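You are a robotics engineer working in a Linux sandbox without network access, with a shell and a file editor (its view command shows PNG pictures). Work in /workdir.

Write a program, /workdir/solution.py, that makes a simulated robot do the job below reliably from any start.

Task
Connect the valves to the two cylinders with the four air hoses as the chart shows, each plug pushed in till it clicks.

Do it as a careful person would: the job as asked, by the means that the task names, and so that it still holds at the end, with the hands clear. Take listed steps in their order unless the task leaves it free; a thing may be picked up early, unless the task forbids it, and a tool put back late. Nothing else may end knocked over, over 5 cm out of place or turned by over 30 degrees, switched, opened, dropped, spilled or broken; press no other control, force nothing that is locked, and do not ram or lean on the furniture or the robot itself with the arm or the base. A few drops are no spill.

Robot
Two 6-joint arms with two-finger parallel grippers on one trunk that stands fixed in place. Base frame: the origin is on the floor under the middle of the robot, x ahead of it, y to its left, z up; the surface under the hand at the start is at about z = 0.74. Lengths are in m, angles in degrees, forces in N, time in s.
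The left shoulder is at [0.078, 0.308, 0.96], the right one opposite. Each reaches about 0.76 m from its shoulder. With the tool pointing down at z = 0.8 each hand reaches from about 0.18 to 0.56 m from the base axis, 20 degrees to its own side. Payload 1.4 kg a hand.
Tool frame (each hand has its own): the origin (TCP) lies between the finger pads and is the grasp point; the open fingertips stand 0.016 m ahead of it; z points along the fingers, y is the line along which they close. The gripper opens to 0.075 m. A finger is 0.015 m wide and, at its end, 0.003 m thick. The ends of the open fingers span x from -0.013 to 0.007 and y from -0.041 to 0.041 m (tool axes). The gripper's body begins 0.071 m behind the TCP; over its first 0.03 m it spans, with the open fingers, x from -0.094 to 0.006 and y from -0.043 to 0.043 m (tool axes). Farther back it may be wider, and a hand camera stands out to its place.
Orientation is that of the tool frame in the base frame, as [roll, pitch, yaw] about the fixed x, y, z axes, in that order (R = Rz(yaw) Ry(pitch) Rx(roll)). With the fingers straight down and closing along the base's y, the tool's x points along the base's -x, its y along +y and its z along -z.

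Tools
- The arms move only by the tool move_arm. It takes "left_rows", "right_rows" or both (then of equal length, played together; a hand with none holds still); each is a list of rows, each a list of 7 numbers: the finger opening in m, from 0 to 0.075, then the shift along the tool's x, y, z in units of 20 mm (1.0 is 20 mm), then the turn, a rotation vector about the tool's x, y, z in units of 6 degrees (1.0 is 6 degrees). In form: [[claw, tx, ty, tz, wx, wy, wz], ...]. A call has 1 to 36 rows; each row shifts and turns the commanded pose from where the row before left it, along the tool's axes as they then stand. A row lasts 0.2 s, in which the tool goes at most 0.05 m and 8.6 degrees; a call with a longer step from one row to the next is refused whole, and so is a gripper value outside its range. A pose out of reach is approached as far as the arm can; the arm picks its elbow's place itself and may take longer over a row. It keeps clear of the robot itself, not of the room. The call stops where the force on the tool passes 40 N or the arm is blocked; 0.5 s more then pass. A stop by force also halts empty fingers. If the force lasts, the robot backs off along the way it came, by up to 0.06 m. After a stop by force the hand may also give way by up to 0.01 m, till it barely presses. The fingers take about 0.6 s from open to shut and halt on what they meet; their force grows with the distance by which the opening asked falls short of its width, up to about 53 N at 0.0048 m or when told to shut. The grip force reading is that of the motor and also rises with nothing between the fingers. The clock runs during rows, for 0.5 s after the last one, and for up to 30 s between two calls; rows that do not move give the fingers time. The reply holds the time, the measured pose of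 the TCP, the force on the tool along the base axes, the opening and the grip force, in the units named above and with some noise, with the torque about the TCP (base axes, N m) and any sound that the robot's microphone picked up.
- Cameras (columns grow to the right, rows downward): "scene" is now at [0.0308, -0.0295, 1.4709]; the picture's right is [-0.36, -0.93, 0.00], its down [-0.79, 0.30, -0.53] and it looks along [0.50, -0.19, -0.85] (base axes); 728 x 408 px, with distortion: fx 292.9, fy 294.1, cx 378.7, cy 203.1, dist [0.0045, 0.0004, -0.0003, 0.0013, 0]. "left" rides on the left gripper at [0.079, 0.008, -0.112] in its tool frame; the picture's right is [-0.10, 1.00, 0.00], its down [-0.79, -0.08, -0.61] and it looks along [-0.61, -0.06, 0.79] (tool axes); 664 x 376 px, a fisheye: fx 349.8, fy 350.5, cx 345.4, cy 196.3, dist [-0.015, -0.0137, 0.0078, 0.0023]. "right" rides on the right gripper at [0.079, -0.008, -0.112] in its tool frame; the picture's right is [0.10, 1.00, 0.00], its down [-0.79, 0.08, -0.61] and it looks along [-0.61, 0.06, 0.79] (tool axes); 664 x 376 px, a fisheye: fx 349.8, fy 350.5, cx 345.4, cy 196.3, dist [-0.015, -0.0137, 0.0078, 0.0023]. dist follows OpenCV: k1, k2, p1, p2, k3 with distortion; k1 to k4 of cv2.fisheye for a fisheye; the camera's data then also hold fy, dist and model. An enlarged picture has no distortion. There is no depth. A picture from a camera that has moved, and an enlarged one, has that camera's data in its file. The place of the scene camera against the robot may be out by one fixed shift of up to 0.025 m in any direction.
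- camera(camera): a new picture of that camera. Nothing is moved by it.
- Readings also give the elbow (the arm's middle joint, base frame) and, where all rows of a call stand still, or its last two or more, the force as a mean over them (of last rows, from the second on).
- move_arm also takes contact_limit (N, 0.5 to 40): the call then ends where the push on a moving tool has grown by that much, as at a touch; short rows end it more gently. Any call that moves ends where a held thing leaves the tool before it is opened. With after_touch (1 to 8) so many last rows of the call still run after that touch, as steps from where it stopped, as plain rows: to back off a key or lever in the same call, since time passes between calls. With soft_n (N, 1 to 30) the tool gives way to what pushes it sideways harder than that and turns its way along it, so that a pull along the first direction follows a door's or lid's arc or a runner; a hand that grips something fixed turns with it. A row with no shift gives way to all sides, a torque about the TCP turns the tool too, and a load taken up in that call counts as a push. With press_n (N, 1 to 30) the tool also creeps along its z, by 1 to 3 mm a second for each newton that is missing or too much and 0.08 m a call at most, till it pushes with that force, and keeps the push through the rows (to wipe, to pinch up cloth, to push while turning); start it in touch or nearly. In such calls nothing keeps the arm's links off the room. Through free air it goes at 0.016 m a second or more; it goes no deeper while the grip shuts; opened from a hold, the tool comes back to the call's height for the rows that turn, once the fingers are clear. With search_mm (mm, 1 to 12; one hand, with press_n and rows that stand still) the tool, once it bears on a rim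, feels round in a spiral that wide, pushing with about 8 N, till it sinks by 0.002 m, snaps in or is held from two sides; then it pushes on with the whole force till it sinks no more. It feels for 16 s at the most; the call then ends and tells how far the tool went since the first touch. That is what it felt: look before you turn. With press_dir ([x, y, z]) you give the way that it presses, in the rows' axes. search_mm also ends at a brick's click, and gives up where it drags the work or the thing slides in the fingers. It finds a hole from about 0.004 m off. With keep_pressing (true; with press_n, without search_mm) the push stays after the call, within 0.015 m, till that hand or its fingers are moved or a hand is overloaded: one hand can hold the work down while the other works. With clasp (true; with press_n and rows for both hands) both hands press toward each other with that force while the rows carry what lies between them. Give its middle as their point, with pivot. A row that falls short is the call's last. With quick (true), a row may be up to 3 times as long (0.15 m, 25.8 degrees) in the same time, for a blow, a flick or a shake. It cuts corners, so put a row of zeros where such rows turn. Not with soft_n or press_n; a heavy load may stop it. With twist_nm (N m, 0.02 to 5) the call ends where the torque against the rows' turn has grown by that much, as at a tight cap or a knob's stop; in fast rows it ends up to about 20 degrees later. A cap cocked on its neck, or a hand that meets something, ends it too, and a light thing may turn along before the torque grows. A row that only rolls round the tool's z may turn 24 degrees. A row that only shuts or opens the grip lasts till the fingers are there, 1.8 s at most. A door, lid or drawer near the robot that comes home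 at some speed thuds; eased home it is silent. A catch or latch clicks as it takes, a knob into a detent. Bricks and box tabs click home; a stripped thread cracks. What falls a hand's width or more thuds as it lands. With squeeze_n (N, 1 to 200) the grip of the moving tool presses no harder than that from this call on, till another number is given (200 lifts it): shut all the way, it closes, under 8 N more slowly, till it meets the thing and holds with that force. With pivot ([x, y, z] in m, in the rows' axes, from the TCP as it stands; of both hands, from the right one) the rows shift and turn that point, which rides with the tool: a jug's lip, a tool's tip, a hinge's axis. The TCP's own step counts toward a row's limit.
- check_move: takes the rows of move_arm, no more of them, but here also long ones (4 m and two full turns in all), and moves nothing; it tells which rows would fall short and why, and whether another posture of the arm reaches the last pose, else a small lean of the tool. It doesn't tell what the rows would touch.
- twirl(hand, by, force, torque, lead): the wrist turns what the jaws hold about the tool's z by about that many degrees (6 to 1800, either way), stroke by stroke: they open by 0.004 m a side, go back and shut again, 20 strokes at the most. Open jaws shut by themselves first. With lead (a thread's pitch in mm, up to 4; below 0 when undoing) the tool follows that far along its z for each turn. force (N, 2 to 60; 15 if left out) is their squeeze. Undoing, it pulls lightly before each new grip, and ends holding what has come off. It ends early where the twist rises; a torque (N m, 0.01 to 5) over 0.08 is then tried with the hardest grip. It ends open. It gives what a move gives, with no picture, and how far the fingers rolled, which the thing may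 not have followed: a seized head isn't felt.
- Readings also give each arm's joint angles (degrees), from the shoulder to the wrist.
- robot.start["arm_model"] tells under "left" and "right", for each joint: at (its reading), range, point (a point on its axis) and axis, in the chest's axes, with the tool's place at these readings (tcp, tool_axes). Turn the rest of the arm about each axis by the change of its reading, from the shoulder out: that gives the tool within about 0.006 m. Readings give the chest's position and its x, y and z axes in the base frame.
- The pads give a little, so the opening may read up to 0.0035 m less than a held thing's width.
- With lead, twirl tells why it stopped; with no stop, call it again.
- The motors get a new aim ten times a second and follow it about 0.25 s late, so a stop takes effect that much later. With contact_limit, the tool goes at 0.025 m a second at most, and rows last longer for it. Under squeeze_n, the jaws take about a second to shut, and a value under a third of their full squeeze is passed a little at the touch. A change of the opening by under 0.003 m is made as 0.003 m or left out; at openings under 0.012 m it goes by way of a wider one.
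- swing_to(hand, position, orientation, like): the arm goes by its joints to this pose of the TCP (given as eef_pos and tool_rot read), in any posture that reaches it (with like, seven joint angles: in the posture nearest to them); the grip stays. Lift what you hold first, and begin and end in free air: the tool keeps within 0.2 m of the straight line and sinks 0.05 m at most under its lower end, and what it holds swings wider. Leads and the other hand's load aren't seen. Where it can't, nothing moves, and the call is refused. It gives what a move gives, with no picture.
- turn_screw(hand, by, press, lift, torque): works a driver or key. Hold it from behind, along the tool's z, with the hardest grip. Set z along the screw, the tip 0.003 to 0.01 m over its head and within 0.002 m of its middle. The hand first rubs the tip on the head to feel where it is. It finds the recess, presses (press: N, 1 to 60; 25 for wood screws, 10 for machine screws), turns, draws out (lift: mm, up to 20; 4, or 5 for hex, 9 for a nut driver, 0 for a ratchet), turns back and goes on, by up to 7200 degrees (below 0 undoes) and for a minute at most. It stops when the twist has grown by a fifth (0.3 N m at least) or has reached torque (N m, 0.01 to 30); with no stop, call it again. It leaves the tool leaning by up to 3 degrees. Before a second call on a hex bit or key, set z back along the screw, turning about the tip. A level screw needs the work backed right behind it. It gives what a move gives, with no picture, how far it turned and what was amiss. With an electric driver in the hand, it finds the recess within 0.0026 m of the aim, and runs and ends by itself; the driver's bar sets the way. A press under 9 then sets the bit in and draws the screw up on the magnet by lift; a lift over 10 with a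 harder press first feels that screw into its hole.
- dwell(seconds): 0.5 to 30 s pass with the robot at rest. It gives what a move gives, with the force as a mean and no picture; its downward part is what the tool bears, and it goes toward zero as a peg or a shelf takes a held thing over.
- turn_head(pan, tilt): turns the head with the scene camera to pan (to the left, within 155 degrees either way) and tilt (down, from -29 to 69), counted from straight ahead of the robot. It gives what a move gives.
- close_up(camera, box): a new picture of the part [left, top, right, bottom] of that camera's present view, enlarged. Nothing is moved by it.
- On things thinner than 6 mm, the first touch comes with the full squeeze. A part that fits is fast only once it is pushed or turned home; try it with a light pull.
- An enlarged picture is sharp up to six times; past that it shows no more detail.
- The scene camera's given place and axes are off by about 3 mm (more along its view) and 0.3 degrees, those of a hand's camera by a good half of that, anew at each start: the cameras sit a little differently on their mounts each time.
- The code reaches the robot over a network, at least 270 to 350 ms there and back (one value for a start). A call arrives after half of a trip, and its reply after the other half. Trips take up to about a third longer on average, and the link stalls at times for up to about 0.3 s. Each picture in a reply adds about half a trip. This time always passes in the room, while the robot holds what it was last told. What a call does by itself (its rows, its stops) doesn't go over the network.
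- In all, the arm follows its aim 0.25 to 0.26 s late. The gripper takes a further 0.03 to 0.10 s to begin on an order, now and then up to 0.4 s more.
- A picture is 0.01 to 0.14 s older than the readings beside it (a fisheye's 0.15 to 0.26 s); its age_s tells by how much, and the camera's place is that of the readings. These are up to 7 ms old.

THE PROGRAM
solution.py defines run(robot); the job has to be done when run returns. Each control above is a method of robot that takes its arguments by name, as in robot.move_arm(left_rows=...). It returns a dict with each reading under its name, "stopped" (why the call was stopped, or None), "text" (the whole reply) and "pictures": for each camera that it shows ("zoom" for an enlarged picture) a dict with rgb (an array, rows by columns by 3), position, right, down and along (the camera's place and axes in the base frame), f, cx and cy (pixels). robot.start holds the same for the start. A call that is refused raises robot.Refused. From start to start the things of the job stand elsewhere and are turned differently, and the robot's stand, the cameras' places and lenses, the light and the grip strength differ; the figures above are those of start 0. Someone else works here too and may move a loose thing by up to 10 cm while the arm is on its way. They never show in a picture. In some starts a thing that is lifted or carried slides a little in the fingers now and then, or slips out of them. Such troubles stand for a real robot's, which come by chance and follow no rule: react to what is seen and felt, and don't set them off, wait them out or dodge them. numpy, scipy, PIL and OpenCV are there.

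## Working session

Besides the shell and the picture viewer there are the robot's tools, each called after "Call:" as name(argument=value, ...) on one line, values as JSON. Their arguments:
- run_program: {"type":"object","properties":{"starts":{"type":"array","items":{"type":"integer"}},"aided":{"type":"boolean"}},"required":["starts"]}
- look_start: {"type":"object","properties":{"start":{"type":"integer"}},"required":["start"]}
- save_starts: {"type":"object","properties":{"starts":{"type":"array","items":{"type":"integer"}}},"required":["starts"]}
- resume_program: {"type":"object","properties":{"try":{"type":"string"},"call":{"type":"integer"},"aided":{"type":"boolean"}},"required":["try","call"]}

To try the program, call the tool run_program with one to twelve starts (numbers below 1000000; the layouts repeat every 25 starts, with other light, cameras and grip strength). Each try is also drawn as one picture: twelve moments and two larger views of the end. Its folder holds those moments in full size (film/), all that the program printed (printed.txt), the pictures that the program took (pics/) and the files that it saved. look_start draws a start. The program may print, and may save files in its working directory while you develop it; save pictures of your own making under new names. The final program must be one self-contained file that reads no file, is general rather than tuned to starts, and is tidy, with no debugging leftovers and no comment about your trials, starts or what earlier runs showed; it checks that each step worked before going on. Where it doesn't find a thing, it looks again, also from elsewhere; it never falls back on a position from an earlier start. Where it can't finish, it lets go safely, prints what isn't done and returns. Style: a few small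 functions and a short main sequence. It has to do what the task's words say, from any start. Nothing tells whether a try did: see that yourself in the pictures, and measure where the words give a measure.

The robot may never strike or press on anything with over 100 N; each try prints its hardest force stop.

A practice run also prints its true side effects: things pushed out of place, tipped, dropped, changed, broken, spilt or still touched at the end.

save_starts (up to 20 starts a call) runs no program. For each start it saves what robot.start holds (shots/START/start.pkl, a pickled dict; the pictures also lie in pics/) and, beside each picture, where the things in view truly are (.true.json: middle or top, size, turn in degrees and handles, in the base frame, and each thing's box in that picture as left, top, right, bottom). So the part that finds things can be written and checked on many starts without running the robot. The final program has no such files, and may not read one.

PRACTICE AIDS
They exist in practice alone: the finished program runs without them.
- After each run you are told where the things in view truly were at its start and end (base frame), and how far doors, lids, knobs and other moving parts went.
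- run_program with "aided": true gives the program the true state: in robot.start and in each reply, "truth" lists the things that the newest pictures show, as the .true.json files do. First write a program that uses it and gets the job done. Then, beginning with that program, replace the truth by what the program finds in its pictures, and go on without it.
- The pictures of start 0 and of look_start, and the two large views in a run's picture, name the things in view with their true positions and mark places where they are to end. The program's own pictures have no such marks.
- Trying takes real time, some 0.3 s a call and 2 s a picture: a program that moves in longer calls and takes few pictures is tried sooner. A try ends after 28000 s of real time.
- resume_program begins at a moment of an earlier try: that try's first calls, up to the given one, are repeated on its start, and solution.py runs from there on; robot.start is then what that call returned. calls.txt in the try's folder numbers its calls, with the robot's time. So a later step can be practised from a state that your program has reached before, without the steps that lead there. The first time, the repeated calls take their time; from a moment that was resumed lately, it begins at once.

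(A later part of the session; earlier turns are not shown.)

Call:
run_program(starts=[21,1,5,16])

```text
start 21: the program ran to its end; ended at 778 s after 338 calls; force stops 1, the hardest at 40 N; side effects: black hose b on the floor; picture: runs/024_start21/film.png
truly, at the start (base frame, m): blue air hose middle [0.555, 0.345, 0.744]; blue hose plug middle [0.395, 0.258, 0.749], turned 142.0 degrees; blue hose plug middle [0.737, 0.329, 0.749], turned -118.0 degrees; black air hose middle [0.604, -0.348, 0.744]; black hose plug middle [0.433, -0.286, 0.749], turned 47.0 degrees; black hose plug middle [0.782, -0.306, 0.749], turned -53.0 degrees; yellow air hose middle [0.549, 0.432, 0.744]; yellow hose plug middle [0.382, 0.359, 0.749], turned 137.0 degrees; yellow hose plug middle [0.728, 0.4, 0.749], turned -123.0 degrees; red air hose middle [0.508, -0.408, 0.744]; red hose plug middle [0.358, -0.305, 0.749], turned 32.0 degrees; red hose plug middle [0.69, -0.412, 0.749], turned -68.0 degrees
truly, at the end (base frame, m): blue air hose middle [0.372, 0.131, 0.764]; blue hose plug middle [0.467, 0.035, 0.782], turned -90.0 degrees; blue hose plug middle [0.465, 0.225, 0.781], turned -88.0 degrees; black air hose middle [0.206, 0.102, 0.043]; black hose plug middle [0.067, 0.197, 0.055], turned 22.0 degrees; black hose plug middle [0.369, 0.145, 0.011], turned -46.0 degrees; yellow air hose middle [0.301, -0.237, 0.74]; yellow hose plug middle [0.466, -0.289, 0.782], turned -92.0 degrees; yellow hose plug middle [0.211, -0.184, 0.603], turned 42.0 degrees; red air hose middle [0.349, -0.198, 0.754]; red hose plug middle [0.466, -0.115, 0.782], turned -89.0 degrees; red hose plug middle [0.367, -0.363, 0.749], turned -149.0 degrees
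66 black hose: the black plug can't be seen in the fingers
71 black hose: the black hose is not in sight
73 black hose: the black hose is not in sight
75 black hose: the black hose is not in sight
137 red hose: the right arm stopped: stopped in row 14 (right hand): the force on the tool changed by as much as was asked; the commanded pose now lies on the row's line, as far along as the tool got
146 red hose: the right arm stopped: stopped in row 13 (right hand): the force on the tool changed by as much as was asked; the commanded pose now lies on the row's line, as far along as the tool got
155 red hose: the right arm stopped: stopped in row 12 (right hand): the force on the tool changed by as much as was asked; the commanded pose now lies on the row's line, as far along as the tool got
164 red hose: the right arm stopped: stopped in row 12 (right hand): the force on the tool changed by as much as was asked; the commanded pose now lies on the row's line, as far along as the tool got
218 yellow hose: the right arm stopped: stopped in row 14 (right hand): the arm was blocked; the commanded pose is now the measured one
227 yellow hose: the right arm stopped: stopped in row 11 (right hand): the force on the tool changed by as much as was asked; the commanded pose now lies on the row's line, as far along as the tool got
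236 yellow hose: the right arm stopped: stopped in row 8 (right hand): the force on the tool changed by as much as was asked; the commanded pose now lies on the row's line, as far along as the tool got
245 yellow hose: the right arm stopped: stopped in row 7 (right hand): the force on the tool changed by as much as was asked; the commanded pose now lies on the row's line, as far along as the tool got
316 blue hose: the left arm stopped: stopped in row 14 (left hand): the arm was blocked; the commanded pose is now the measured one
323 blue hose: the left arm stopped: stopped in row 4 (left hand): the force on the tool passed its limit at 40 N (the readings are from after the stop); the commanded pose is now the measured one
329 blue hose: the fingers didn't close on the hose
335 blue hose: the fingers didn't close on the hose
338 Not done: no hose in port A, B, 2, 3, C, D.

start 1: the program ran to its end; ended at 826 s after 353 calls; force stops 0; side effects: black hose a on the floor; black hose b on the floor; picture: runs/024_start1/film.png
truly, at the start (base frame, m): blue air hose middle [0.584, 0.285, 0.744]; blue hose plug middle [0.412, 0.223, 0.749], turned 133.0 degrees; black air hose middle [0.594, -0.435, 0.744]; black hose plug middle [0.413, -0.417, 0.749], turned 61.0 degrees; yellow air hose middle [0.541, 0.397, 0.744]; yellow hose plug middle [0.36, 0.374, 0.749], turned 120.0 degrees; yellow hose plug middle [0.704, 0.315, 0.749], turned -140.0 degrees; red air hose middle [0.457, -0.494, 0.744]; red hose plug middle [0.309, -0.388, 0.749], turned 31.0 degrees; red hose plug middle [0.639, -0.501, 0.749], turned -69.0 degrees
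truly, at the end (base frame, m): blue air hose middle [0.372, 0.129, 0.766]; blue hose plug middle [0.467, 0.035, 0.782], turned -90.0 degrees; blue hose plug middle [0.466, 0.224, 0.782], turned -88.0 degrees; black air hose middle [0.271, 0.248, 0.009]; black hose plug middle [0.116, 0.216, 0.052], turned -33.0 degrees; black hose plug middle [0.412, 0.145, 0.01], turned 27.0 degrees; yellow air hose middle [0.295, -0.293, 0.734]; yellow hose plug middle [0.466, -0.29, 0.782], turned -91.0 degrees; yellow hose plug middle [0.203, -0.284, 0.591], turned 40.0 degrees; red air hose middle [0.338, -0.22, 0.755]; red hose plug middle [0.466, -0.116, 0.782], turned -88.0 degrees; red hose plug middle [0.327, -0.395, 0.749], turned -157.0 degrees
62 black hose: the black plug can't be seen in the fingers
67 black hose: the black hose is not in sight
69 black hose: the black hose is not in sight
71 black hose: the black hose is not in sight
109 red hose: the right arm stopped: stopped in row 17 (right hand): the arm was blocked; the commanded pose is now the measured one
117 red hose: the fingers didn't close on the hose
125 red hose: the fingers didn't close on the hose
133 red hose: the fingers didn't close on the hose
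187 yellow hose: the right arm stopped: stopped in row 14 (right hand): the arm was blocked; the commanded pose is now the measured one
196 yellow hose: the right arm stopped: stopped in row 6 (right hand): the force on the tool changed by as much as was asked; the commanded pose now lies on the row's line, as far along as the tool got
205 yellow hose: the right arm stopped: stopped in row 4 (right hand): the force on the tool changed by as much as was asked; the commanded pose now lies on the row's line, as far along as the tool got
214 yellow hose: the right arm stopped: stopped in row 4 (right hand): the force on the tool changed by as much as was asked; the commanded pose now lies on the row's line, as far along as the tool got
324 blue hose: the left arm stopped: stopped in row 15 (left hand): the arm was blocked; the commanded pose is now the measured one
332 blue hose: the fingers didn't close on the hose
340 blue hose: the fingers didn't close on the hose
348 blue hose: the fingers didn't close on the hose
353 Not done: no hose in port A, B, 2, 3, 4, C, D.

start 5: the program ran to its end; ended at 882 s after 369 calls; force stops 1, the hardest at 40 N; side effects: black hose a on the floor; black hose b on the floor; picture: runs/024_start5/film.png
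truly, at the start (base frame, m): blue air hose middle [0.583, 0.408, 0.749]; blue hose plug middle [0.43, 0.313, 0.749], turned 146.0 degrees; blue hose plug middle [0.767, 0.406, 0.749], turned -115.0 degrees; black air hose middle [0.566, -0.324, 0.744]; black hose plug middle [0.397, -0.254, 0.749], turned 44.0 degrees; black hose plug middle [0.745, -0.29, 0.749], turned -56.0 degrees; yellow air hose middle [0.491, 0.507, 0.744]; yellow hose plug middle [0.314, 0.459, 0.749], turned 128.0 degrees; yellow hose plug middle [0.663, 0.449, 0.749], turned -132.0 degrees; red air hose middle [0.513, -0.421, 0.744]; red hose plug middle [0.336, -0.376, 0.749], turned 52.0 degrees; red hose plug middle [0.685, -0.361, 0.749], turned -48.0 degrees
truly, at the end (base frame, m): blue air hose middle [0.328, 0.223, 0.755]; blue hose plug middle [0.467, 0.135, 0.781], turned -91.0 degrees; blue hose plug middle [0.31, 0.392, 0.75], turned -28.0 degrees; black air hose middle [0.232, 0.212, 0.004]; black hose plug middle [0.081, 0.281, 0.009], turned 32.0 degrees; black hose plug middle [0.382, 0.29, 0.009], turned -33.0 degrees; yellow air hose middle [0.297, -0.153, 0.737]; yellow hose plug middle [0.466, -0.19, 0.782], turned -92.0 degrees; yellow hose plug middle [0.205, -0.114, 0.595], turned 57.0 degrees; red air hose middle [0.303, -0.067, 0.744]; red hose plug middle [0.466, -0.016, 0.782], turned -89.0 degrees; red hose plug middle [0.219, -0.135, 0.615], turned 176.0 degrees; gauge beam middle [0.498, -0.728, 0.748], turned 0.0 degrees
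53 black hose: the black plug can't be seen in the fingers
58 black hose: the black hose is not in sight
60 black hose: the black hose is not in sight
62 black hose: the black hose is not in sight
88 red hose: the red plug can't be seen in the fingers
127 red hose: the right arm stopped: stopped in row 15 (right hand): the force on the tool changed by as much as was asked; the commanded pose now lies on the row's line, as far along as the tool got
136 red hose: the right arm stopped: stopped in row 13 (right hand): the force on the tool changed by as much as was asked; the commanded pose now lies on the row's line, as far along as the tool got
145 red hose: the right arm stopped: stopped in row 10 (right hand): the force on the tool changed by as much as was asked; the commanded pose now lies on the row's line, as far along as the tool got
154 red hose: the right arm stopped: stopped in row 10 (right hand): the force on the tool changed by as much as was asked; the commanded pose now lies on the row's line, as far along as the tool got
273 yellow hose: the right arm stopped: stopped in row 14 (right hand): the arm was blocked; the commanded pose is now the measured one
281 yellow hose: the right arm stopped: stopped in row 1 (right hand): the force on the tool passed its limit at 40 N (the readings are from after the stop); the commanded pose is now the measured one
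290 yellow hose: the right arm stopped: stopped in row 10 (right hand): the force on the tool changed by as much as was asked; the commanded pose now lies on the row's line, as far along as the tool got
299 yellow hose: the right arm stopped: stopped in row 7 (right hand): the force on the tool changed by as much as was asked; the commanded pose now lies on the row's line, as far along as the tool got
340 blue hose: the left arm stopped: stopped in row 16 (left hand): the arm was blocked; the commanded pose is now the measured one
348 blue hose: the fingers didn't close on the hose
356 blue hose: the fingers didn't close on the hose
364 blue hose: the fingers didn't close on the hose
369 Not done: no hose in port A, B, 1, 2, 3, C, D.

start 16: the program ran to its end; ended at 1017 s after 468 calls; force stops 0; side effects: black hose a on the floor; black hose b on the floor; picture: runs/024_start16/film.png
truly, at the start (base frame, m): blue air hose middle [0.583, 0.417, 0.744]; blue hose plug middle [0.41, 0.358, 0.749], turned 132.0 degrees; blue hose plug middle [0.759, 0.371, 0.749], turned -128.0 degrees; black air hose middle [0.61, -0.358, 0.744]; black hose plug middle [0.432, -0.317, 0.749], turned 54.0 degrees; black hose plug middle [0.78, -0.295, 0.749], turned -46.0 degrees; yellow air hose middle [0.488, 0.471, 0.744]; yellow hose plug middle [0.326, 0.386, 0.749], turned 141.0 degrees; yellow hose plug middle [0.669, 0.452, 0.749], turned -119.0 degrees; red air hose middle [0.569, -0.468, 0.744]; red hose plug middle [0.39, -0.432, 0.749], turned 55.0 degrees; red hose plug middle [0.738, -0.4, 0.749], turned -45.0 degrees
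truly, at the end (base frame, m): blue air hose middle [0.372, 0.179, 0.768]; blue hose plug middle [0.467, 0.085, 0.782], turned -90.0 degrees; blue hose plug middle [0.466, 0.274, 0.782], turned -88.0 degrees; black air hose middle [0.183, 0.208, 0.004]; black hose plug middle [0.029, 0.306, 0.009], turned 33.0 degrees; black hose plug middle [0.369, 0.201, 0.009], turned -75.0 degrees; yellow air hose middle [0.315, 0.09, 0.744]; yellow hose plug middle [0.303, -0.077, 0.749], turned -148.0 degrees; yellow hose plug middle [0.455, 0.188, 0.749], turned -84.0 degrees; red air hose middle [0.364, -0.112, 0.766]; red hose plug middle [0.467, -0.065, 0.782], turned -90.0 degrees; red hose plug middle [0.466, -0.151, 0.782], turned -88.0 degrees; gauge beam middle [0.498, -0.778, 0.748], turned 0.0 degrees
53 black hose: the black plug can't be seen in the fingers
58 black hose: the black hose is not in sight
60 black hose: the black hose is not in sight
62 black hose: the black hose is not in sight
130 red hose: the right arm stopped: stopped in row 15 (right hand): the arm was blocked; the commanded pose is now the measured one
138 red hose: the fingers didn't close on the hose
146 red hose: the fingers didn't close on the hose
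154 red hose: the fingers didn't close on the hose
218 yellow hose: the fingers didn't close on the yellow plug's body
256 yellow hose: the fingers didn't close on the yellow plug's body
294 yellow hose: the fingers didn't close on the yellow plug's body
439 blue hose: the left arm stopped: stopped in row 14 (left hand): the arm was blocked; the commanded pose is now the measured one
447 blue hose: the fingers didn't close on the hose
455 blue hose: the fingers didn't close on the hose
463 blue hose: the fingers didn't close on the hose
468 Not done: no hose in port A, B, 2, 3, C, D.
```

```bash
cd /workdir && ls && ls runs | tail -8 && cat src/a_geometry.py src/c_arm.py
```

```text
dev
pics
runs
shots
solution.py
src
start0
020_start21
021_start21
022_start21
023_start21
024_start1
024_start16
024_start21
024_start5
"""Connects the valves to the two cylinders with the four air hoses, as the chart shows.

The head camera reads the chart and maps the table. The hand cameras guide every grasp and
every insertion, by fitting the known shapes of plug and ports to their pictures.
Poses are 4 x 4 matrices; lengths are in m and angles in degrees.
"""
import collections
import itertools
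import re

import cv2
import numpy as np
from numpy.linalg import inv, norm
from scipy import ndimage
from scipy.interpolate import interp1d
from scipy.sparse import csgraph
from scipy.spatial import cKDTree, distance
from scipy.spatial.transform import Rotation

# The rig (cylinders and valves): origin on the table below the middle of the port faces,
# x into the ports, y to the left.
PORT_Y = {"A": 0.265, "B": 0.160, "1": 0.075, "2": 0.025,
          "3": -0.025, "4": -0.075, "C": -0.160, "D": -0.250}
PORT_Z, HOLE_R = 0.042, 0.00445
BLOCK_X, BLOCK_Z = 0.0164, 0.076
FRONT_LABEL = (0.010, 0.0546, 0.0727)       # half width, from z, to z
TOP_LABEL = (0.011, 0.0188, 0.0388)         # half width, from x, to x
RIG_BOXES = np.array([[(0.005, 0.100), (-0.285, 0.300), (0.000, 0.010)],     # base plates
                      [(0.016, 0.100), (-0.267, 0.282), (0.000, 0.078)],     # cylinders, valves
                      [(0.000, 0.020), (-0.260, 0.275), (0.032, 0.052)],     # ports
                      [(0.025, 0.057), (-0.322, 0.337), (0.026, 0.058)]])    # rods and knobs
TABLE_Z = 0.74

# A plug: origin at the middle of its coloured body, x toward the tip.
BODY_R, BODY_X = 0.008, 0.011
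TAIL_R, TAIL_X = 0.0048, -0.017
NUT_R, NUT_X = 0.010, 0.019
STEM_R, TIP_X = 0.004, 0.033
LYING_Z, HOSE_R = 0.0087, 0.003
COLOURS = ("blue", "black", "yellow", "red")

# The arms.
ROW_UNITS = np.repeat([0.02, np.radians(6)], 3)
STIFFNESS = np.array([70, 80, 80, 10, 10, 25])      # N m per radian, from the shoulder out
JOINT_SPARE = np.array([5, 5, 25, 5, 5, 3])
OPEN, CARRY_Z, SAFE_Z = 0.034, 0.055, 0.14
SNAG_N, PULL_N = 8, 4


# ---------------------------------------------------------------- geometry

def frame(position=(0, 0, 0), yaw=0.0, pitch=0.0, roll=0.0):
    pose = np.eye(4)
    pose[:3, :3] = Rotation.from_euler("ZYX", [yaw, pitch, roll], degrees=True).as_matrix()
    pose[:3, 3] = position
    return pose


def from_axes(position, axes):
    pose = np.eye(4)
    pose[:3, :3], pose[:3, 3] = np.transpose(axes), position
    return pose


def angles(pose):
    return Rotation.from_matrix(pose[:3, :3]).as_euler("ZYX", degrees=True)


def apply(pose, points):
    return np.asarray(points) @ pose[:3, :3].T + pose[:3, 3]


def shifted(pose, by):
    return from_axes(by, np.eye(3)) @ pose


def nudged(pose, step):
    """The pose after a shift and a rotation vector (radians) along its own axes."""
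    return pose @ from_axes(step[:3], cv2.Rodrigues(step[3:])[0].T)


def step_between(start, end):
    change = inv(start) @ end
    return np.r_[change[:3, 3], cv2.Rodrigues(change[:3, :3])[0].ravel()]


def unit(vector):
    return vector / norm(vector)


def wrap(angle):
    return (angle + 180) % 360 - 180


def grid(*axes):
    return np.stack(np.meshgrid(*axes, indexing="ij"), -1).reshape(-1, len(axes))


def span(reach, step):
    return np.arange(-round(reach / step), round(reach / step) + 1) * step


def ring(x, radius, count):
    turn = np.linspace(0, 2 * np.pi, count, endpoint=False)
    return np.c_[np.full(count, x), radius * np.cos(turn), radius * np.sin(turn)]


# ---------------------------------------------------------------- the arms

class Setback(Exception):
    """A step didn't work; the table is looked at anew before anything else is tried."""


def close_up(robot, camera, direction, times):
    """An enlarged picture round a direction that is given in the camera's axes."""
    lens = robot.start["pictures"][camera]
    off_axis = np.arctan2(norm(direction[:2]), direction[2])
    radius = lens["f"] * (off_axis if lens.get("model") == "fisheye" else np.tan(off_axis))
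    size = np.array(lens["rgb"].shape[1::-1])
    half = size / times / 2
    middle = np.clip([lens["cx"], lens["cy"]] + radius * unit(direction[:2]), half, size - half)
    box = [int(round(edge)) for edge in (*(middle - half), *(middle + half))]
    return robot.close_up(camera=camera, box=box)["pictures"]["zoom"]


def tool(position, yaw=0.0, tilt=0.0):
    """The hand with its fingers down, heading along yaw, the fingertips tilted ahead."""
    return frame(position, yaw, 180 - tilt)


def heading(hand):
    return np.degrees(np.arctan2(-hand[0, 1], hand[1, 1]))


class Arm:
    """One arm. Its methods take and give poses in the frame `origin`, the rig's once it is known."""

    def __init__(self, robot, side):
        self.robot, self.side, self.sign = robot, side, 1 if side == "left" else -1
        self.origin = np.eye(4)
        self.read(robot.start)
        self.aim, self.opening = self.reading, OPEN
        self.camera = View(robot.start["pictures"][side], self.reading)
        model = robot.start["arm_model"][side]
        self.chest = from_axes(robot.start["chest position"], robot.start["chest axes"])
        self.hand = from_axes(model["tcp"], model["tool_axes"])
        real = np.any(model["axis"], axis=1)
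        self.axes, self.pivots = np.array(model["axis"])[real], np.array(model["point"])[real]
        self.zero, self.limits = np.radians(model["at"])[real], np.radians(model["range"])[real]

    def read(self, reply):
        self.reading = frame(reply[self.side + "_eef_pos"], *reply[self.side + "_tool_rot"][::-1])
        self.gap = reply[self.side + "_finger_gap"]
        self.force = np.array(reply[self.side + "_wrist_force"])
        self.text = reply["text"]

    @property
    def pose(self):
        return inv(self.origin) @ self.reading

    def forward(self, joints):
        """The hand's pose at these joint angles, and its Jacobian."""
        link, axes, pivots = inv(self.origin) @ self.chest, [], []
        for axis, pivot, angle in zip(self.axes, self.pivots, joints - self.zero):
            axes.append(link[:3, :3] @ axis)
            pivots.append(apply(link, pivot))
            turn = cv2.Rodrigues(axis * angle)[0]
            link = link @ from_axes(pivot - turn @ pivot, turn.T)
        hand = link @ self.hand
        return hand, np.hstack([np.cross(axes, hand[:3, 3] - pivots), axes]).T

    def joints(self, hand):
        """The joint angles for this pose, or None if it isn't well within reach."""
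        joints = np.radians([0, 30, 100, 45, 90, 0])
        for _ in range(15):
            now, jacobian = self.forward(joints)
            miss = (step_between(now, hand).reshape(2, 3) @ now[:3, :3].T).ravel()
            if np.abs(miss).max() < 1e-4:
                spare = np.degrees(np.minimum(joints - self.limits[:, 0], self.limits[:, 1] - joints))
                return joints if (spare > JOINT_SPARE).all() else None
            step = jacobian.T @ np.linalg.solve(jacobian @ jacobian.T + 1e-4 * np.eye(6), miss)
            joints += step * min(1, 0.7 / np.abs(step).max())
        return None

    def reaches(self, hand):
        clear_of_trunk = apply(self.origin @ hand, self.camera.eye)[0] > 0.18
        return clear_of_trunk and self.joints(hand) is not None

    def pushing(self, hand, force):
        """The aim at which the soft joints keep this pose while they push with this force."""
        joints = self.joints(hand)
        if joints is None:
            raise Setback("out of reach")
        return self.forward(joints + force @ self.forward(joints)[1][:3] / STIFFNESS)[0]

    def move(self, *poses, speed=0.15, opening=None, rest=0, **options):
        self.opening = self.opening if opening is None else opening
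        steps = []
        for pose in poses:
            whole = step_between(self.aim, self.origin @ pose)
            count = max(1, int(np.ceil(max(norm(whole[:3]) / speed / 0.2, norm(whole[3:]) / 0.12))))
            way = [nudged(self.aim, whole * k / count) for k in range(count + 1)]
            steps += [step_between(a, b) for a, b in zip(way, way[1:])]
            self.aim = way[-1]
        rows = [[self.opening, *(step / ROW_UNITS).tolist()] for step in steps + [np.zeros(6)] * rest]
        for first in range(0, len(rows), 36):
            reply = self.robot.move_arm(**{self.side + "_rows": rows[first:first + 36]}, **options)
            self.read(reply)
            if reply["stopped"] or "out of reach" in self.text:
                self.aim = self.reading
                raise Setback(f"the {self.side} arm stopped: {reply['stopped'] or 'out of reach'}")

    def look(self, point, times):
        direction = self.camera.axes @ (apply(inv(self.pose), point) - self.camera.eye)
        return View(close_up(self.robot, self.side, direction, times), self.origin)

    def travel(self, goal, height, **options):
        """Goes up to a height, across, and down to the goal; the wrist turns by way of ahead."""
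        start, end = (shifted(p, (0, 0, max(0, height - p[2, 3]))) for p in (self.pose, goal))
        middle = tool((start + end)[:3, 3] / 2, (heading(start) + heading(end)) / 2,
                      np.degrees(np.arcsin(-(start + end)[2, 0] / 2)))
        self.move(start, middle, end, goal, **options)

    def park(self):
        """Goes aside, out of the head camera's view."""
        aside = inv(self.origin) @ tool((0.2, self.sign * 0.56, 1.0))
        if norm(step_between(self.pose, aside)[:3]) > 0.02:
            self.travel(aside, SAFE_Z, speed=0.2, opening=max(self.opening, 0.025))
```

```bash
cd /workdir && cat src/b_vision.py
```

```text
# ---------------------------------------------------------------- pictures

class View:
    """An enlarged picture, scaled so that the table is white, with its camera in a frame."""

    def __init__(self, picture, origin=np.eye(4)):
        self.eye = apply(inv(origin), picture["position"])
        self.axes = np.array([picture["right"], picture["down"], picture["along"]]) @ origin[:3, :3]
        self.f, self.centre = picture["f"], np.array([picture["cx"], picture["cy"]]) - 0.5
        rgb = cv2.GaussianBlur(picture["rgb"].astype(np.float32), (0, 0), 0.7) + 1
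        least = rgb.min(2)
        self.rgb = rgb / np.median(rgb[least >= np.percentile(least, 70)], 0)
        self.grey = self.rgb.min(2)         # plugs of every colour are dark in it

    def project(self, points):
        seen = (points - self.eye) @ self.axes.T
        return self.f * seen[..., :2] / seen[..., 2:] + self.centre

    def on_level(self, pixels, z):
        rays = np.c_[(pixels - self.centre) / self.f, np.ones(len(pixels))] @ self.axes
        return self.eye + rays * (z - self.eye[2]) / rays[:, 2:]

    def scale(self, point):
        """Pixels for each metre at this point."""
        return self.f / ((point - self.eye) @ self.axes[2])

    def farther(self, pose, by):
        return shifted(pose, by * unit(pose[:3, 3] - self.eye))

    def across(self, reach, step):
        """A grid of shifts in the picture's plane."""
        return grid(span(reach, step), span(reach, step)) @ self.axes[:2]

    def mask(self, colour):
        red, green, blue = np.moveaxis(self.rgb + 0.03, 2, 0)
        if colour == "blue":
            return (blue > 1.6 * red) & (blue > 1.3 * green)
        if colour == "red":
            return (red > 1.7 * green) & (red > 1.7 * blue)
        if colour == "yellow":
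            return (green > 1.5 * blue) & (red > green) & (red < 1.6 * green)
        top = self.rgb.max(2)
        return (top < 0.42) & (top + 0.03 < 1.45 * (self.grey + 0.03))


def sample(image, pixels, outside=np.nan):
    flat = pixels.reshape(-1, pixels.shape[-2], 2).astype(np.float32)
    values = cv2.remap(image.astype(np.float32), flat, None, cv2.INTER_LINEAR, borderValue=outside)
    return values.reshape(pixels.shape[:-1])


def edge_field(image, blur):
    """The direction from dark to light at each pixel, fading where there is no edge."""
    slopes = np.array(np.gradient(cv2.GaussianBlur(np.float32(image), (0, 0), blur))[::-1]) * blur
    return slopes / np.sqrt((slopes ** 2).sum(0) + 0.03 ** 2)


def search_outline(view, field, outline, poses, shifts):
    """Each pose, shifted so that the outline lies best on the edges, and its score; best first."""
    found = []
    for pose in poses:
        points, normals = outline(view, pose)
        keep = np.linspace(0, len(points) - 1, min(len(points), 150)).astype(int)
        pixels = view.project(apply(pose, points[keep]) + shifts[:, None])
        scores = sum(sample(field[k], pixels, 0) @ normals[keep, k] for k in (0, 1)) / len(keep)
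        found.append((shifted(pose, shifts[scores.argmax()]), scores.max()))
    return sorted(found, key=lambda match: -match[1])


def find_edges(view, pixels, normals, reach):
    """Along each normal, the offset and the strength of the best step from dark to light."""
    offsets = span(max(reach, 2.5), 0.5)
    lines = pixels[:, None] + offsets[:, None] * normals[:, None]
    along = normals[:, None, ::-1] * [1, -1]
    profile = np.mean([sample(view.grey, lines + k * along) for k in (-1.5, 0, 1.5)], 0)
    slope = np.nan_to_num(ndimage.gaussian_filter1d(profile, 2, axis=1, order=1, mode="nearest"))
    before, at, after = slope[:, :-2], slope[:, 1:-1], slope[:, 2:]
    peaks = np.where((at > before) & (at >= after), at, 0).clip(0)
    nearness = 1 - 0.6 * np.abs(offsets[1:-1]) / offsets[-1]
    pick = np.arange(len(pixels)), (np.sqrt(peaks) * nearness).argmax(1)
    fraction = 0.5 * (before - after)[pick] / np.minimum((before + after - 2 * at)[pick], -1e-9)
    strength = peaks[pick] / (np.nan_to_num(profile[:, 1:-1][pick]) + 0.15)
    return offsets[1:-1][pick[1]] + 0.5 * fraction.clip(-1, 1), (strength / 0.015 - 0.4).clip(0, 1)


def fit_outline(view, outline, pose, doubt, reaches, prior=None):
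    """Fits a pose so that the outline lies on the picture's edges; also counts the hits.

    doubt is how far the prior may be off along and about its own axes (m, degrees).
    """
    prior = pose if prior is None else prior
    pull = np.diag(np.r_[doubt[:3], np.radians(doubt[3:])] ** -2.0)
    scale = view.scale(pose[:3, 3])
    for reach in reaches:
        points, normals = outline(view, pose)

        def across(p):
            return (view.project(apply(p, points)) * normals).sum(1)

        offsets, strength = find_edges(view, view.project(apply(pose, points)), normals,
                                       reach * scale)
        edges, spread = across(pose) + offsets, max(0.7, 0.25 * reach * scale)
        for _ in range(4):
            miss = edges - across(pose)
            slopes = np.array([across(nudged(pose, 1e-5 * e)) - across(pose)
                               for e in np.eye(6)]) / 1e-5
            weighted = slopes * strength / (1 + (miss / spread) ** 2) / (2 * spread) ** 2
            pose = nudged(pose, np.linalg.solve(weighted @ slopes.T + pull,
                                                weighted @ miss + pull @ step_between(pose, prior)))
    return pose, (strength * np.exp(-0.5 * (miss / spread) ** 2)).sum()


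def along_contour(view, pose, corners, spacing):
    """Points along a closed convex contour, with their outward normals in the picture."""
    pixels = view.project(apply(pose, corners))
    sides = np.roll(pixels, -1, 0) - pixels
    lengths = norm(sides, axis=1) + 1e-9
    normals = sides[:, ::-1] * [1, -1] / lengths[:, None]
    normals *= np.sign(cv2.contourArea(pixels.astype(np.float32), True))
    step = spacing * view.scale(apply(pose, corners[0]))
    places = np.interp(np.arange(step / 2, lengths.sum(), step), np.r_[0, lengths.cumsum()],
                       np.arange(len(corners) + 1))
    side, share = places.astype(int), (places % 1)[:, None]
    return corners[side] * (1 - share) + np.roll(corners, -1, 0)[side] * share, normals[side]


def best(fits):
    return max(fits, key=lambda fit: fit[1])


# ---------------------------------------------------------------- seeing the rig

def rig_outline(origin):
    """The edges of the holes and labels, for a frame with this origin in the rig's."""
    def outline(view, pose):
        (w1, z0, z1), (w2, x0, x1) = FRONT_LABEL, TOP_LABEL
        shapes = [(ring(0, HOLE_R, 24) + [0, 0, PORT_Z], 0.0008, 1),
                  ([(BLOCK_X, -w1, z0), (BLOCK_X, w1, z0), (BLOCK_X, w1, z1), (BLOCK_X, -w1, z1)],
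                   0.0015, -1),
                  ([(x0, -w2, BLOCK_Z), (x0, w2, BLOCK_Z), (x1, w2, BLOCK_Z), (x1, -w2, BLOCK_Z)],
                   0.0015, -1)]
        points, normals = [], []
        for y, (corners, spacing, light) in itertools.product(PORT_Y.values(), shapes):
            p, n = along_contour(view, pose, np.add(corners, [0, y, 0]) - origin, spacing)
            points.append(p)
            normals.append(light * n)
        return np.vstack(points), np.vstack(normals)
    return outline


def find_rig(view):
    """The rig's pose as the head camera sees it, from the row of white labels on its top."""
    width, x0, x1 = TOP_LABEL
    size = 2 * int(0.004 * view.scale(np.array([0.5, 0, TABLE_Z]))) + 1
    plain = cv2.morphologyEx(view.grey, cv2.MORPH_CLOSE, np.ones((size, size)))
    lettered = cv2.GaussianBlur((plain - view.grey) * plain.clip(0, 1), (0, 0), size / 2)
    labels = np.array([((x0 + x1) / 2, y, BLOCK_Z) for y in PORT_Y.values()])
    around = np.array([(0, 0, 0), (0, 2 * width, 0), (0, -2 * width, 0), (x1 - x0, 0, 0)])
    points, weights = (labels[:, None] + around).reshape(-1, 3), np.tile([3, -1, -1, -1], len(labels))

    def match(pose, shifts):
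        scores = sample(lettered, view.project(apply(pose, points) + shifts[:, None]), 0) @ weights
        return shifted(pose, shifts[scores.argmax()]), scores.max()

    rig, _ = best(match(frame((0.5, 0, TABLE_Z + z), yaw), grid(span(0.12, 0.004), span(0.22, 0.004), [0]))
                  for yaw, z in grid(span(15, 1.5), span(0.02, 0.02)))
    rig, _ = best(match(view.farther(rig, by) @ frame(yaw=yaw), view.across(0.006, 0.001))
                  for yaw, by in grid(span(1.5, 0.3), span(0.025, 0.005)))
    return fit_outline(view, rig_outline(np.zeros(3)), rig, (0.01, 0.01, 0.02, 0.01, 0.01, 2),
                       (0.004, 0.003, 0.002))


def find_port(view, port, reach):
    """The pose of a port that is expected at this pose, from the whole row of ports."""
    outline = rig_outline(port[:3, 3])
    field = edge_field(view.grey, 0.0015 * view.scale(port[:3, 3]))
    poses = [view.farther(port, by) @ frame(yaw=yaw, roll=roll)
             for by, yaw, roll in grid(span(0.6 * reach, 0.01), span(6, 3), span(6, 2))]
    return best(fit_outline(view, outline, pose, (0.02, 0.02, 0.02, 4, 4, 4),
                            (0.005, 0.004, 0.003, 0.002, 0.001))
                for pose, _ in search_outline(view, field, outline, poses, view.across(reach, 0.002))[:5])


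# ---------------------------------------------------------------- seeing a plug

def facing(view, pose):
    """In a plug's frame: the ways toward the camera and sideways, and the view's slant."""
    eye = apply(inv(pose), view.eye)
    toward = unit(eye * [0, 1, 1])
    return toward, np.cross([1, 0, 0], toward), eye[0] / norm(eye[1:])


def near_arc(view, pose, corners, half_width):
    toward, sideways, _ = facing(view, pose)
    points, normals = along_contour(view, pose, corners, 0.0004)
    keep = (points @ toward > 0) & (np.abs(points @ sideways) < half_width)
    ahead = np.diff(view.project(apply(pose, [(0, 0, 0), (BODY_X, 0, 0)])), axis=0)
    return points[keep], (normals * np.sign(normals @ ahead.T))[keep]


def joined(parts):
    return tuple(np.vstack(each) for each in zip(*parts))


def colour_outline(view, pose):
    """The edge of a plug's coloured part: its body, and its image in the back of the nut."""
    rings = np.vstack([ring(TAIL_X, TAIL_R, 32), ring(-BODY_X, BODY_R, 48), ring(BODY_X, BODY_R, 48)])
    hull = cv2.convexHull(view.project(apply(pose, rings)).astype(np.float32), returnPoints=False)
    points, normals = along_contour(view, pose, rings[hull.ravel()], 0.0006)
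    _, sideways, slant = facing(view, pose)
    keep = (points[:, 0] < BODY_X - 0.001 - 0.005 * abs(slant)) & (np.abs(points @ sideways) > TAIL_R)
    return joined([(points[keep], normals[keep]), near_arc(view, pose, ring(BODY_X, NUT_R, 6), 0.0065)])


def plug_outline(view, pose):
    """That edge, and those of cone, nut and tip, which may be light on either side."""
    slant = facing(view, pose)[2]
    arcs = [(ring(-BODY_X, BODY_R, 48), 0.0065), (ring(NUT_X, NUT_R, 6), 0.0065)]
    arcs += [(ring(TAIL_X, TAIL_R, 32), 0.0045)] * int(slant < 0)
    arcs += [(ring(TIP_X - 0.0012, STEM_R, 32), 0.002)] * int(-2.1 < slant < -1)
    points, normals = joined(near_arc(view, pose, *arc) for arc in arcs)
    return joined([colour_outline(view, pose), (points, normals), (points, -normals)])


def fit_plug(view, colour, poses, shifts, doubt):
    """The plug's pose near one of these shifted poses, and how many edge points bear it out."""
    field = edge_field(-0.1 * view.mask(colour), 0.001 * view.scale(poses[0][:3, 3]))
    return best(
        fit_outline(view, plug_outline, pose @ frame(roll=roll), doubt, (0.0015, 0.001, 0.001, 0.0006, 0.0004))
        for pose, _ in search_outline(view, field, colour_outline, poses, shifts)[:3] for roll in (-20, 0, 20))


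def find_loose_plug(view, colour, guess, reach):
    poses = [view.farther(guess, by) @ frame(yaw=yaw)
             for by, yaw in grid(span(0.6 * reach, 0.012), span(900 * reach, 6))]
    pose, seen = fit_plug(view, colour, poses, view.across(reach, 0.0015), (0.02, 0.02, 0.02, 20, 8, 10))
    return frame(pose[:3, 3], *angles(pose)[:2]), seen


def find_held_plug(view, colour, guess):
    poses = [guess @ frame(pitch=pitch) for pitch in span(28, 4)]
    pose, seen = fit_plug(view, colour, poses, view.across(0.009, 0.0005), (0.005, 0.005, 0.005, 30, 10, 1.5))
    return pose @ frame(roll=-angles(inv(guess) @ pose)[2]), seen


# ---------------------------------------------------------------- seeing the chart

def read_chart(view):
    """The two ports of each colour, from the eight lines that leave the chart's row of ports."""
    paper = cv2.morphologyEx(np.uint8(view.grey > 0.75), cv2.MORPH_CLOSE, np.ones((1, 15)))
    inks = np.select([view.mask(colour) for colour in COLOURS], [1, 2, 3, 4]) * paper
    height, width = inks.shape
    columns, votes = np.arange(width), collections.Counter()
    for row, slope in grid(np.arange(0, height, 3), span(0.24, 0.02)):
        line = inks[np.clip(row + slope * (columns - width / 2), 0, height - 1).astype(int), columns]
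        runs = tuple(run[0] for run in np.split(line, np.flatnonzero(np.diff(line)) + 1)
                     if run[0] and len(run) > 2)
        if len(runs) == 8 and len(set(runs[2:6])) == len(set(runs[:2] + runs[6:])) == 4:
            votes[runs] += 1
    if not votes:
        return {}
    runs = votes.most_common(1)[0][0]
    return {colour: [port for port, ink in zip(PORT_Y, runs) if COLOURS[ink - 1] == colour]
            for colour in COLOURS}
```

```bash
cd /workdir && cat src/d_table.py src/e_handling.py
```

```text
# ---------------------------------------------------------------- seeing the table

def from_above(views):
    """Joins pictures from the head camera into one that looks straight down, a pixel a mm."""
    eye, width, height = views[0].eye, 1400, 460
    above = {"position": eye, "right": (0, -1, 0), "down": (-1, 0, 0), "along": (0, 0, -1),
             "f": 1000 * eye[2], "cx": width / 2 - 1000 * eye[1], "cy": 160 - 1000 * eye[0]}
    pixels = grid(np.arange(height), np.arange(width))[:, ::-1]
    points = View({**above, "rgb": np.ones((1, 1, 3))}).on_level(pixels, 0).reshape(height, width, 3)
    layers = np.array([np.dstack([sample(view.rgb[..., k], view.project(points)) for k in range(3)])
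                       for view in views])
    return View({**above, "rgb": 200 * np.nansum(layers, 0) / np.isfinite(layers).sum(0).clip(1)})


def larger_than(mask, area):
    labels, _ = ndimage.label(mask, np.ones((3, 3)))
    return mask & (np.bincount(labels.ravel()) > area)[labels]


def filled_hull(shape, pixels):
    return cv2.fillConvexPoly(np.zeros(shape, np.uint8), cv2.convexHull(np.int32(pixels)), 1) > 0


class Table:
    """The hoses on the table, in the rig's frame, as the head camera sees them."""

    def __init__(self, views):
        self.view = view = from_above(views)
        shape = view.grey.shape
        white = ndimage.binary_opening(view.grey > 0.7, iterations=8)
        top = filled_hull(shape, np.argwhere(larger_than(white, 15000))[:, ::-1])
        for box in RIG_BOXES:
            top &= ~filled_hull(shape, view.project(grid(*box)))
        top = ndimage.binary_erosion(top, iterations=4)
        self.hoses = {colour: larger_than(view.mask(colour) & top, 90) for colour in COLOURS}
        self.plugs = {colour: self.find_plugs(self.hoses[colour]) for colour in COLOURS}

    def find_plugs(self, mask):
        """The poses of the plugs that lie loose."""
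        view, plugs = self.view, []
        field = edge_field(-0.1 * mask, 1.2)
        labels, count = ndimage.label(ndimage.distance_transform_edt(mask) > 5.5)
        for label in range(1, count + 1):
            places = self.points(labels == label, LYING_Z)
            poses = [frame(places.mean(0), yaw) for yaw in range(0, 360, 5)]
            pose, score = search_outline(view, field, colour_outline, poses, places - places.mean(0))[0]
            seated = view.project(np.array([(-NUT_X, y, PORT_Z) for y in PORT_Y.values()]))
            if score > 0.47 and norm(seated - view.project(pose[:3, 3]), axis=1).min() > 12:
                plugs.append(pose)
        return plugs

    def points(self, mask, height=HOSE_R):
        return self.view.on_level(np.argwhere(mask)[:, ::-1], height)

    def room(self, colour):
        """A function that tells how far some points are from all hoses and plugs of other colours."""
        metal = grid(np.arange(BODY_X, TIP_X, 0.002), span(BODY_R, 0.002), [0])
        others = [other for other in COLOURS if other != colour]
        taken = [self.points(self.hoses[other]) for other in others]
        taken += [apply(plug, metal) for other in others for plug in self.plugs[other]]
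        tree = cKDTree(np.vstack(taken)[:, :2])
        return lambda points: tree.query(points[:, :2])[0].min()

    def trace(self, colour, start):
        """Points along a hose, from near this start to the farthest bit that can be seen."""
        points = self.points(self.hoses[colour])
        if not len(points):
            raise Setback(f"the {colour} hose is not in sight")
        cells = np.unique(np.round(points / 0.004), axis=0) * 0.004
        nodes = np.array([points[near].mean(0) for near in cKDTree(points).query_ball_point(cells, 0.01)])
        apart = distance.cdist(nodes, nodes)
        costs = np.where(apart < 0.04, apart * np.maximum(1, apart / 0.008) + 1e-6, 0)
        far, before = csgraph.dijkstra(costs, indices=norm(nodes - start, axis=1).argmin(),
                                       return_predecessors=True)
        path = [np.nan_to_num(far, posinf=-1).argmax()]
        while before[path[-1]] >= 0:
            path.append(before[path[-1]])
        return nodes[path[::-1]]


# ---------------------------------------------------------------- handling a plug

# Grips: the hand's pose in the plug's frame. Only the first one can push a plug in.
GRIP = tool((-0.008, 0, 0.012), 0, 25)
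OTHER_GRIPS = [tool((0.002, 0, 0.012), 180, 15), tool((0.002, 0, 0.012), 180, 27),
               tool((0.000, 0, 0.012), 180, 0), tool((-0.008, 0, 0.012), 0, 10)]
TIP = frame((TIP_X, 0, 0))
FINGER_PRINTS = grid(span(0.009, 0.003), [-0.020, -0.015, -0.010, 0.010, 0.015, 0.020], [0])


def require(condition, otherwise):
    if not condition:
        raise Setback(otherwise)


def raised(pose, height):
    return shifted(pose, (0, 0, height))


def port_pose(name):
    return frame((0, PORT_Y[name], PORT_Z))


def pick_plug(arm, colour, plug, grip, opening):
    arm.travel(raised(plug @ grip, 0.04), SAFE_Z, opening=OPEN)
    for times, reach, height in ((3, 0.03, 0.015), (4, 0.008, 0.004)):
        plug, hits = find_loose_plug(arm.look(plug[:3, 3], times), colour, plug, reach)
        log("  loose", show(plug), round(hits))  #D
        require(hits > 65, f"the {colour} plug is not where it was")
        yaw, pitch, _ = angles(plug)
        hand = frame(plug[:3, 3], yaw, np.clip(pitch, -5, 12)) @ grip
        arm.move(raised(hand, height), speed=0.06, opening=opening)
    arm.move(shifted(hand, raised(hand, height)[:3, 3] - arm.pose[:3, 3]), speed=0.04)
    log("  down", show(inv(hand @ inv(grip)) @ arm.pose @ inv(grip)), arm.force)  #D
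    require(arm.pose[2, 3] - hand[2, 3] < 0.006, "the fingers stand on something")
    arm.move(opening=0, rest=1)
    log("  gap", arm.gap)  #D
    require(0.013 < arm.gap < 0.016, f"the fingers didn't close on the {colour} plug's body")


def pick_hose(arm, hand):
    arm.travel(raised(hand, 0.02), SAFE_Z, opening=OPEN)
    arm.move(hand, speed=0.03)
    arm.move(opening=0, rest=1)
    log("  hose gap", arm.gap, arm.force)  #D
    require(0.002 < arm.gap < 0.008, "the fingers didn't close on the hose")


def carry(arm, hand):
    """Draws the hose along, low over the table; stops if it catches."""
    arm.travel(hand, CARRY_Z, contact_limit=SNAG_N)


def set_down(arm):
    """Lowers the hand to the table and opens it."""
    arm.move(raised(arm.pose, LYING_Z + 0.009 - arm.pose[2, 3]), speed=0.04)
    log("  set down", arm.force)  #D
    arm.move(opening=OPEN, rest=1)


def see_tip(arm, colour, tip):
    """Where the held plug's tip is in the hand's frame, and the view that showed it."""
    plug = arm.pose @ tip @ inv(TIP)
    view = arm.look(apply(plug, (0.03, 0, 0.005)), 3.6)
    plug, hits = find_held_plug(view, colour, plug)
    log("  held", show(GRIP @ inv(arm.pose) @ plug), round(hits), arm.gap)  #D
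    require(hits > 65, f"the {colour} plug can't be seen in the fingers")
    return inv(arm.pose) @ plug @ TIP, view


def creep(arm, port, tip, depths, lead):
    """Advances the tip along the port's axis. lead, which offsets the joints' friction, is learnt."""
    for depth in depths:
        goal = port @ frame((depth, 0, 0)) @ inv(tip)
        arm.move(nudged(goal, lead), speed=0.04)
        log("    creep", depth, show(inv(port) @ arm.pose @ tip), (lead[:3] * 1000).round(1))  #D
        lead = lead + 0.5 * step_between(arm.pose, goal)
    return lead


def push(arm, aim, force):
    """Builds up a push along the ports and eases it off again; tells whether it clicked."""
    shares = (0.25, 0.5, 0.75, 1, 1, 1, 1, 1, 0.75, 0.5, 0.25, 0)
    arm.move(*[arm.pushing(aim, np.array([force * share, 0, 0])) for share in shares],
             speed=0.1, soft_n=30)
    return bool(re.search("heard:.*(snap|click)", arm.text))


def plug_in(arm, colour, name):
    """Lines the held plug up with a port, pushes it till it clicks and tries it with a light pull."""
    expected, tip = port_pose(name), inv(GRIP) @ TIP
    outline = rig_outline(expected[:3, 3])
    carry(arm, expected @ frame((-0.04, 0, 0.025)) @ inv(tip))
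    port, hits = find_port(arm.look(expected[:3, 3], 1.3), expected, 0.022)
    log("  port", name, show(inv(expected) @ port), round(hits))  #D
    require(hits > 120, f"port {name} can't be seen")
    tip, _ = see_tip(arm, colour, tip)
    for force in (24, 27, 30):
        lead = creep(arm, port, tip, (-0.024, -0.019, -0.015, -0.011), np.zeros(6))
        port, hits = fit_outline(arm.look(port[:3, 3], 1.3), outline, port, (0.003,) * 3 + (0.5,) * 3,
                                 (0.005, 0.004, 0.003, 0.002, 0.001))
        log("  port", name, show(inv(expected) @ port), round(hits))  #D
        tip, view = see_tip(arm, colour, tip)
        port, hits = fit_outline(view, outline, port, (0.0005,) * 3 + (0.1,) * 3, (0.002, 0.001, 0.0005))
        log("  port", name, show(inv(expected) @ port), round(hits))  #D
        lead = creep(arm, port, tip, (-0.008, -0.005, -0.002), lead)

        def aim(depth, sideways=0.0, up=0.0):
            return nudged(port @ frame((depth, sideways, up)) @ inv(tip), lead)

        def depth():
            return (inv(port) @ arm.pose @ tip)[0, 3]

        arm.move(aim(0.010), speed=0.015)
        touch = depth()
        log("  touch", show(inv(port) @ arm.pose @ tip), arm.force)  #D
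        clicked = push(arm, aim(0.018), 13)
        log("  13 N", show(inv(port) @ arm.pose @ tip), arm.force, clicked)  #D
        if not clicked and depth() > min(touch + 0.005, 0.010):
            clicked = push(arm, aim(0.018), force)
            log("  push", force, show(inv(port) @ arm.pose @ tip), arm.force, clicked)  #D
        if clicked:
            home = depth()
            arm.move(arm.pushing(aim(home), np.array([-PULL_N, 0, 0])), speed=0.04)
            log("  pull", show(inv(port) @ arm.pose @ tip), arm.force)  #D
            if depth() > home - 0.012:
                arm.move(aim(home - 0.002), speed=0.04)
                arm.move(opening=0.028, rest=1)
                arm.move(shifted(arm.pose, (-0.01, 0, 0.04)), speed=0.06)
                return
        arm.look(apply(arm.pose @ tip, (0, 0, 0.005)), 3.6)  #D
        arm.move(arm.pushing(aim(-0.015), np.array([-PULL_N, 0, 0])), speed=0.04)
    raise Setback(f"the {colour} plug didn't click into port {name}")
```

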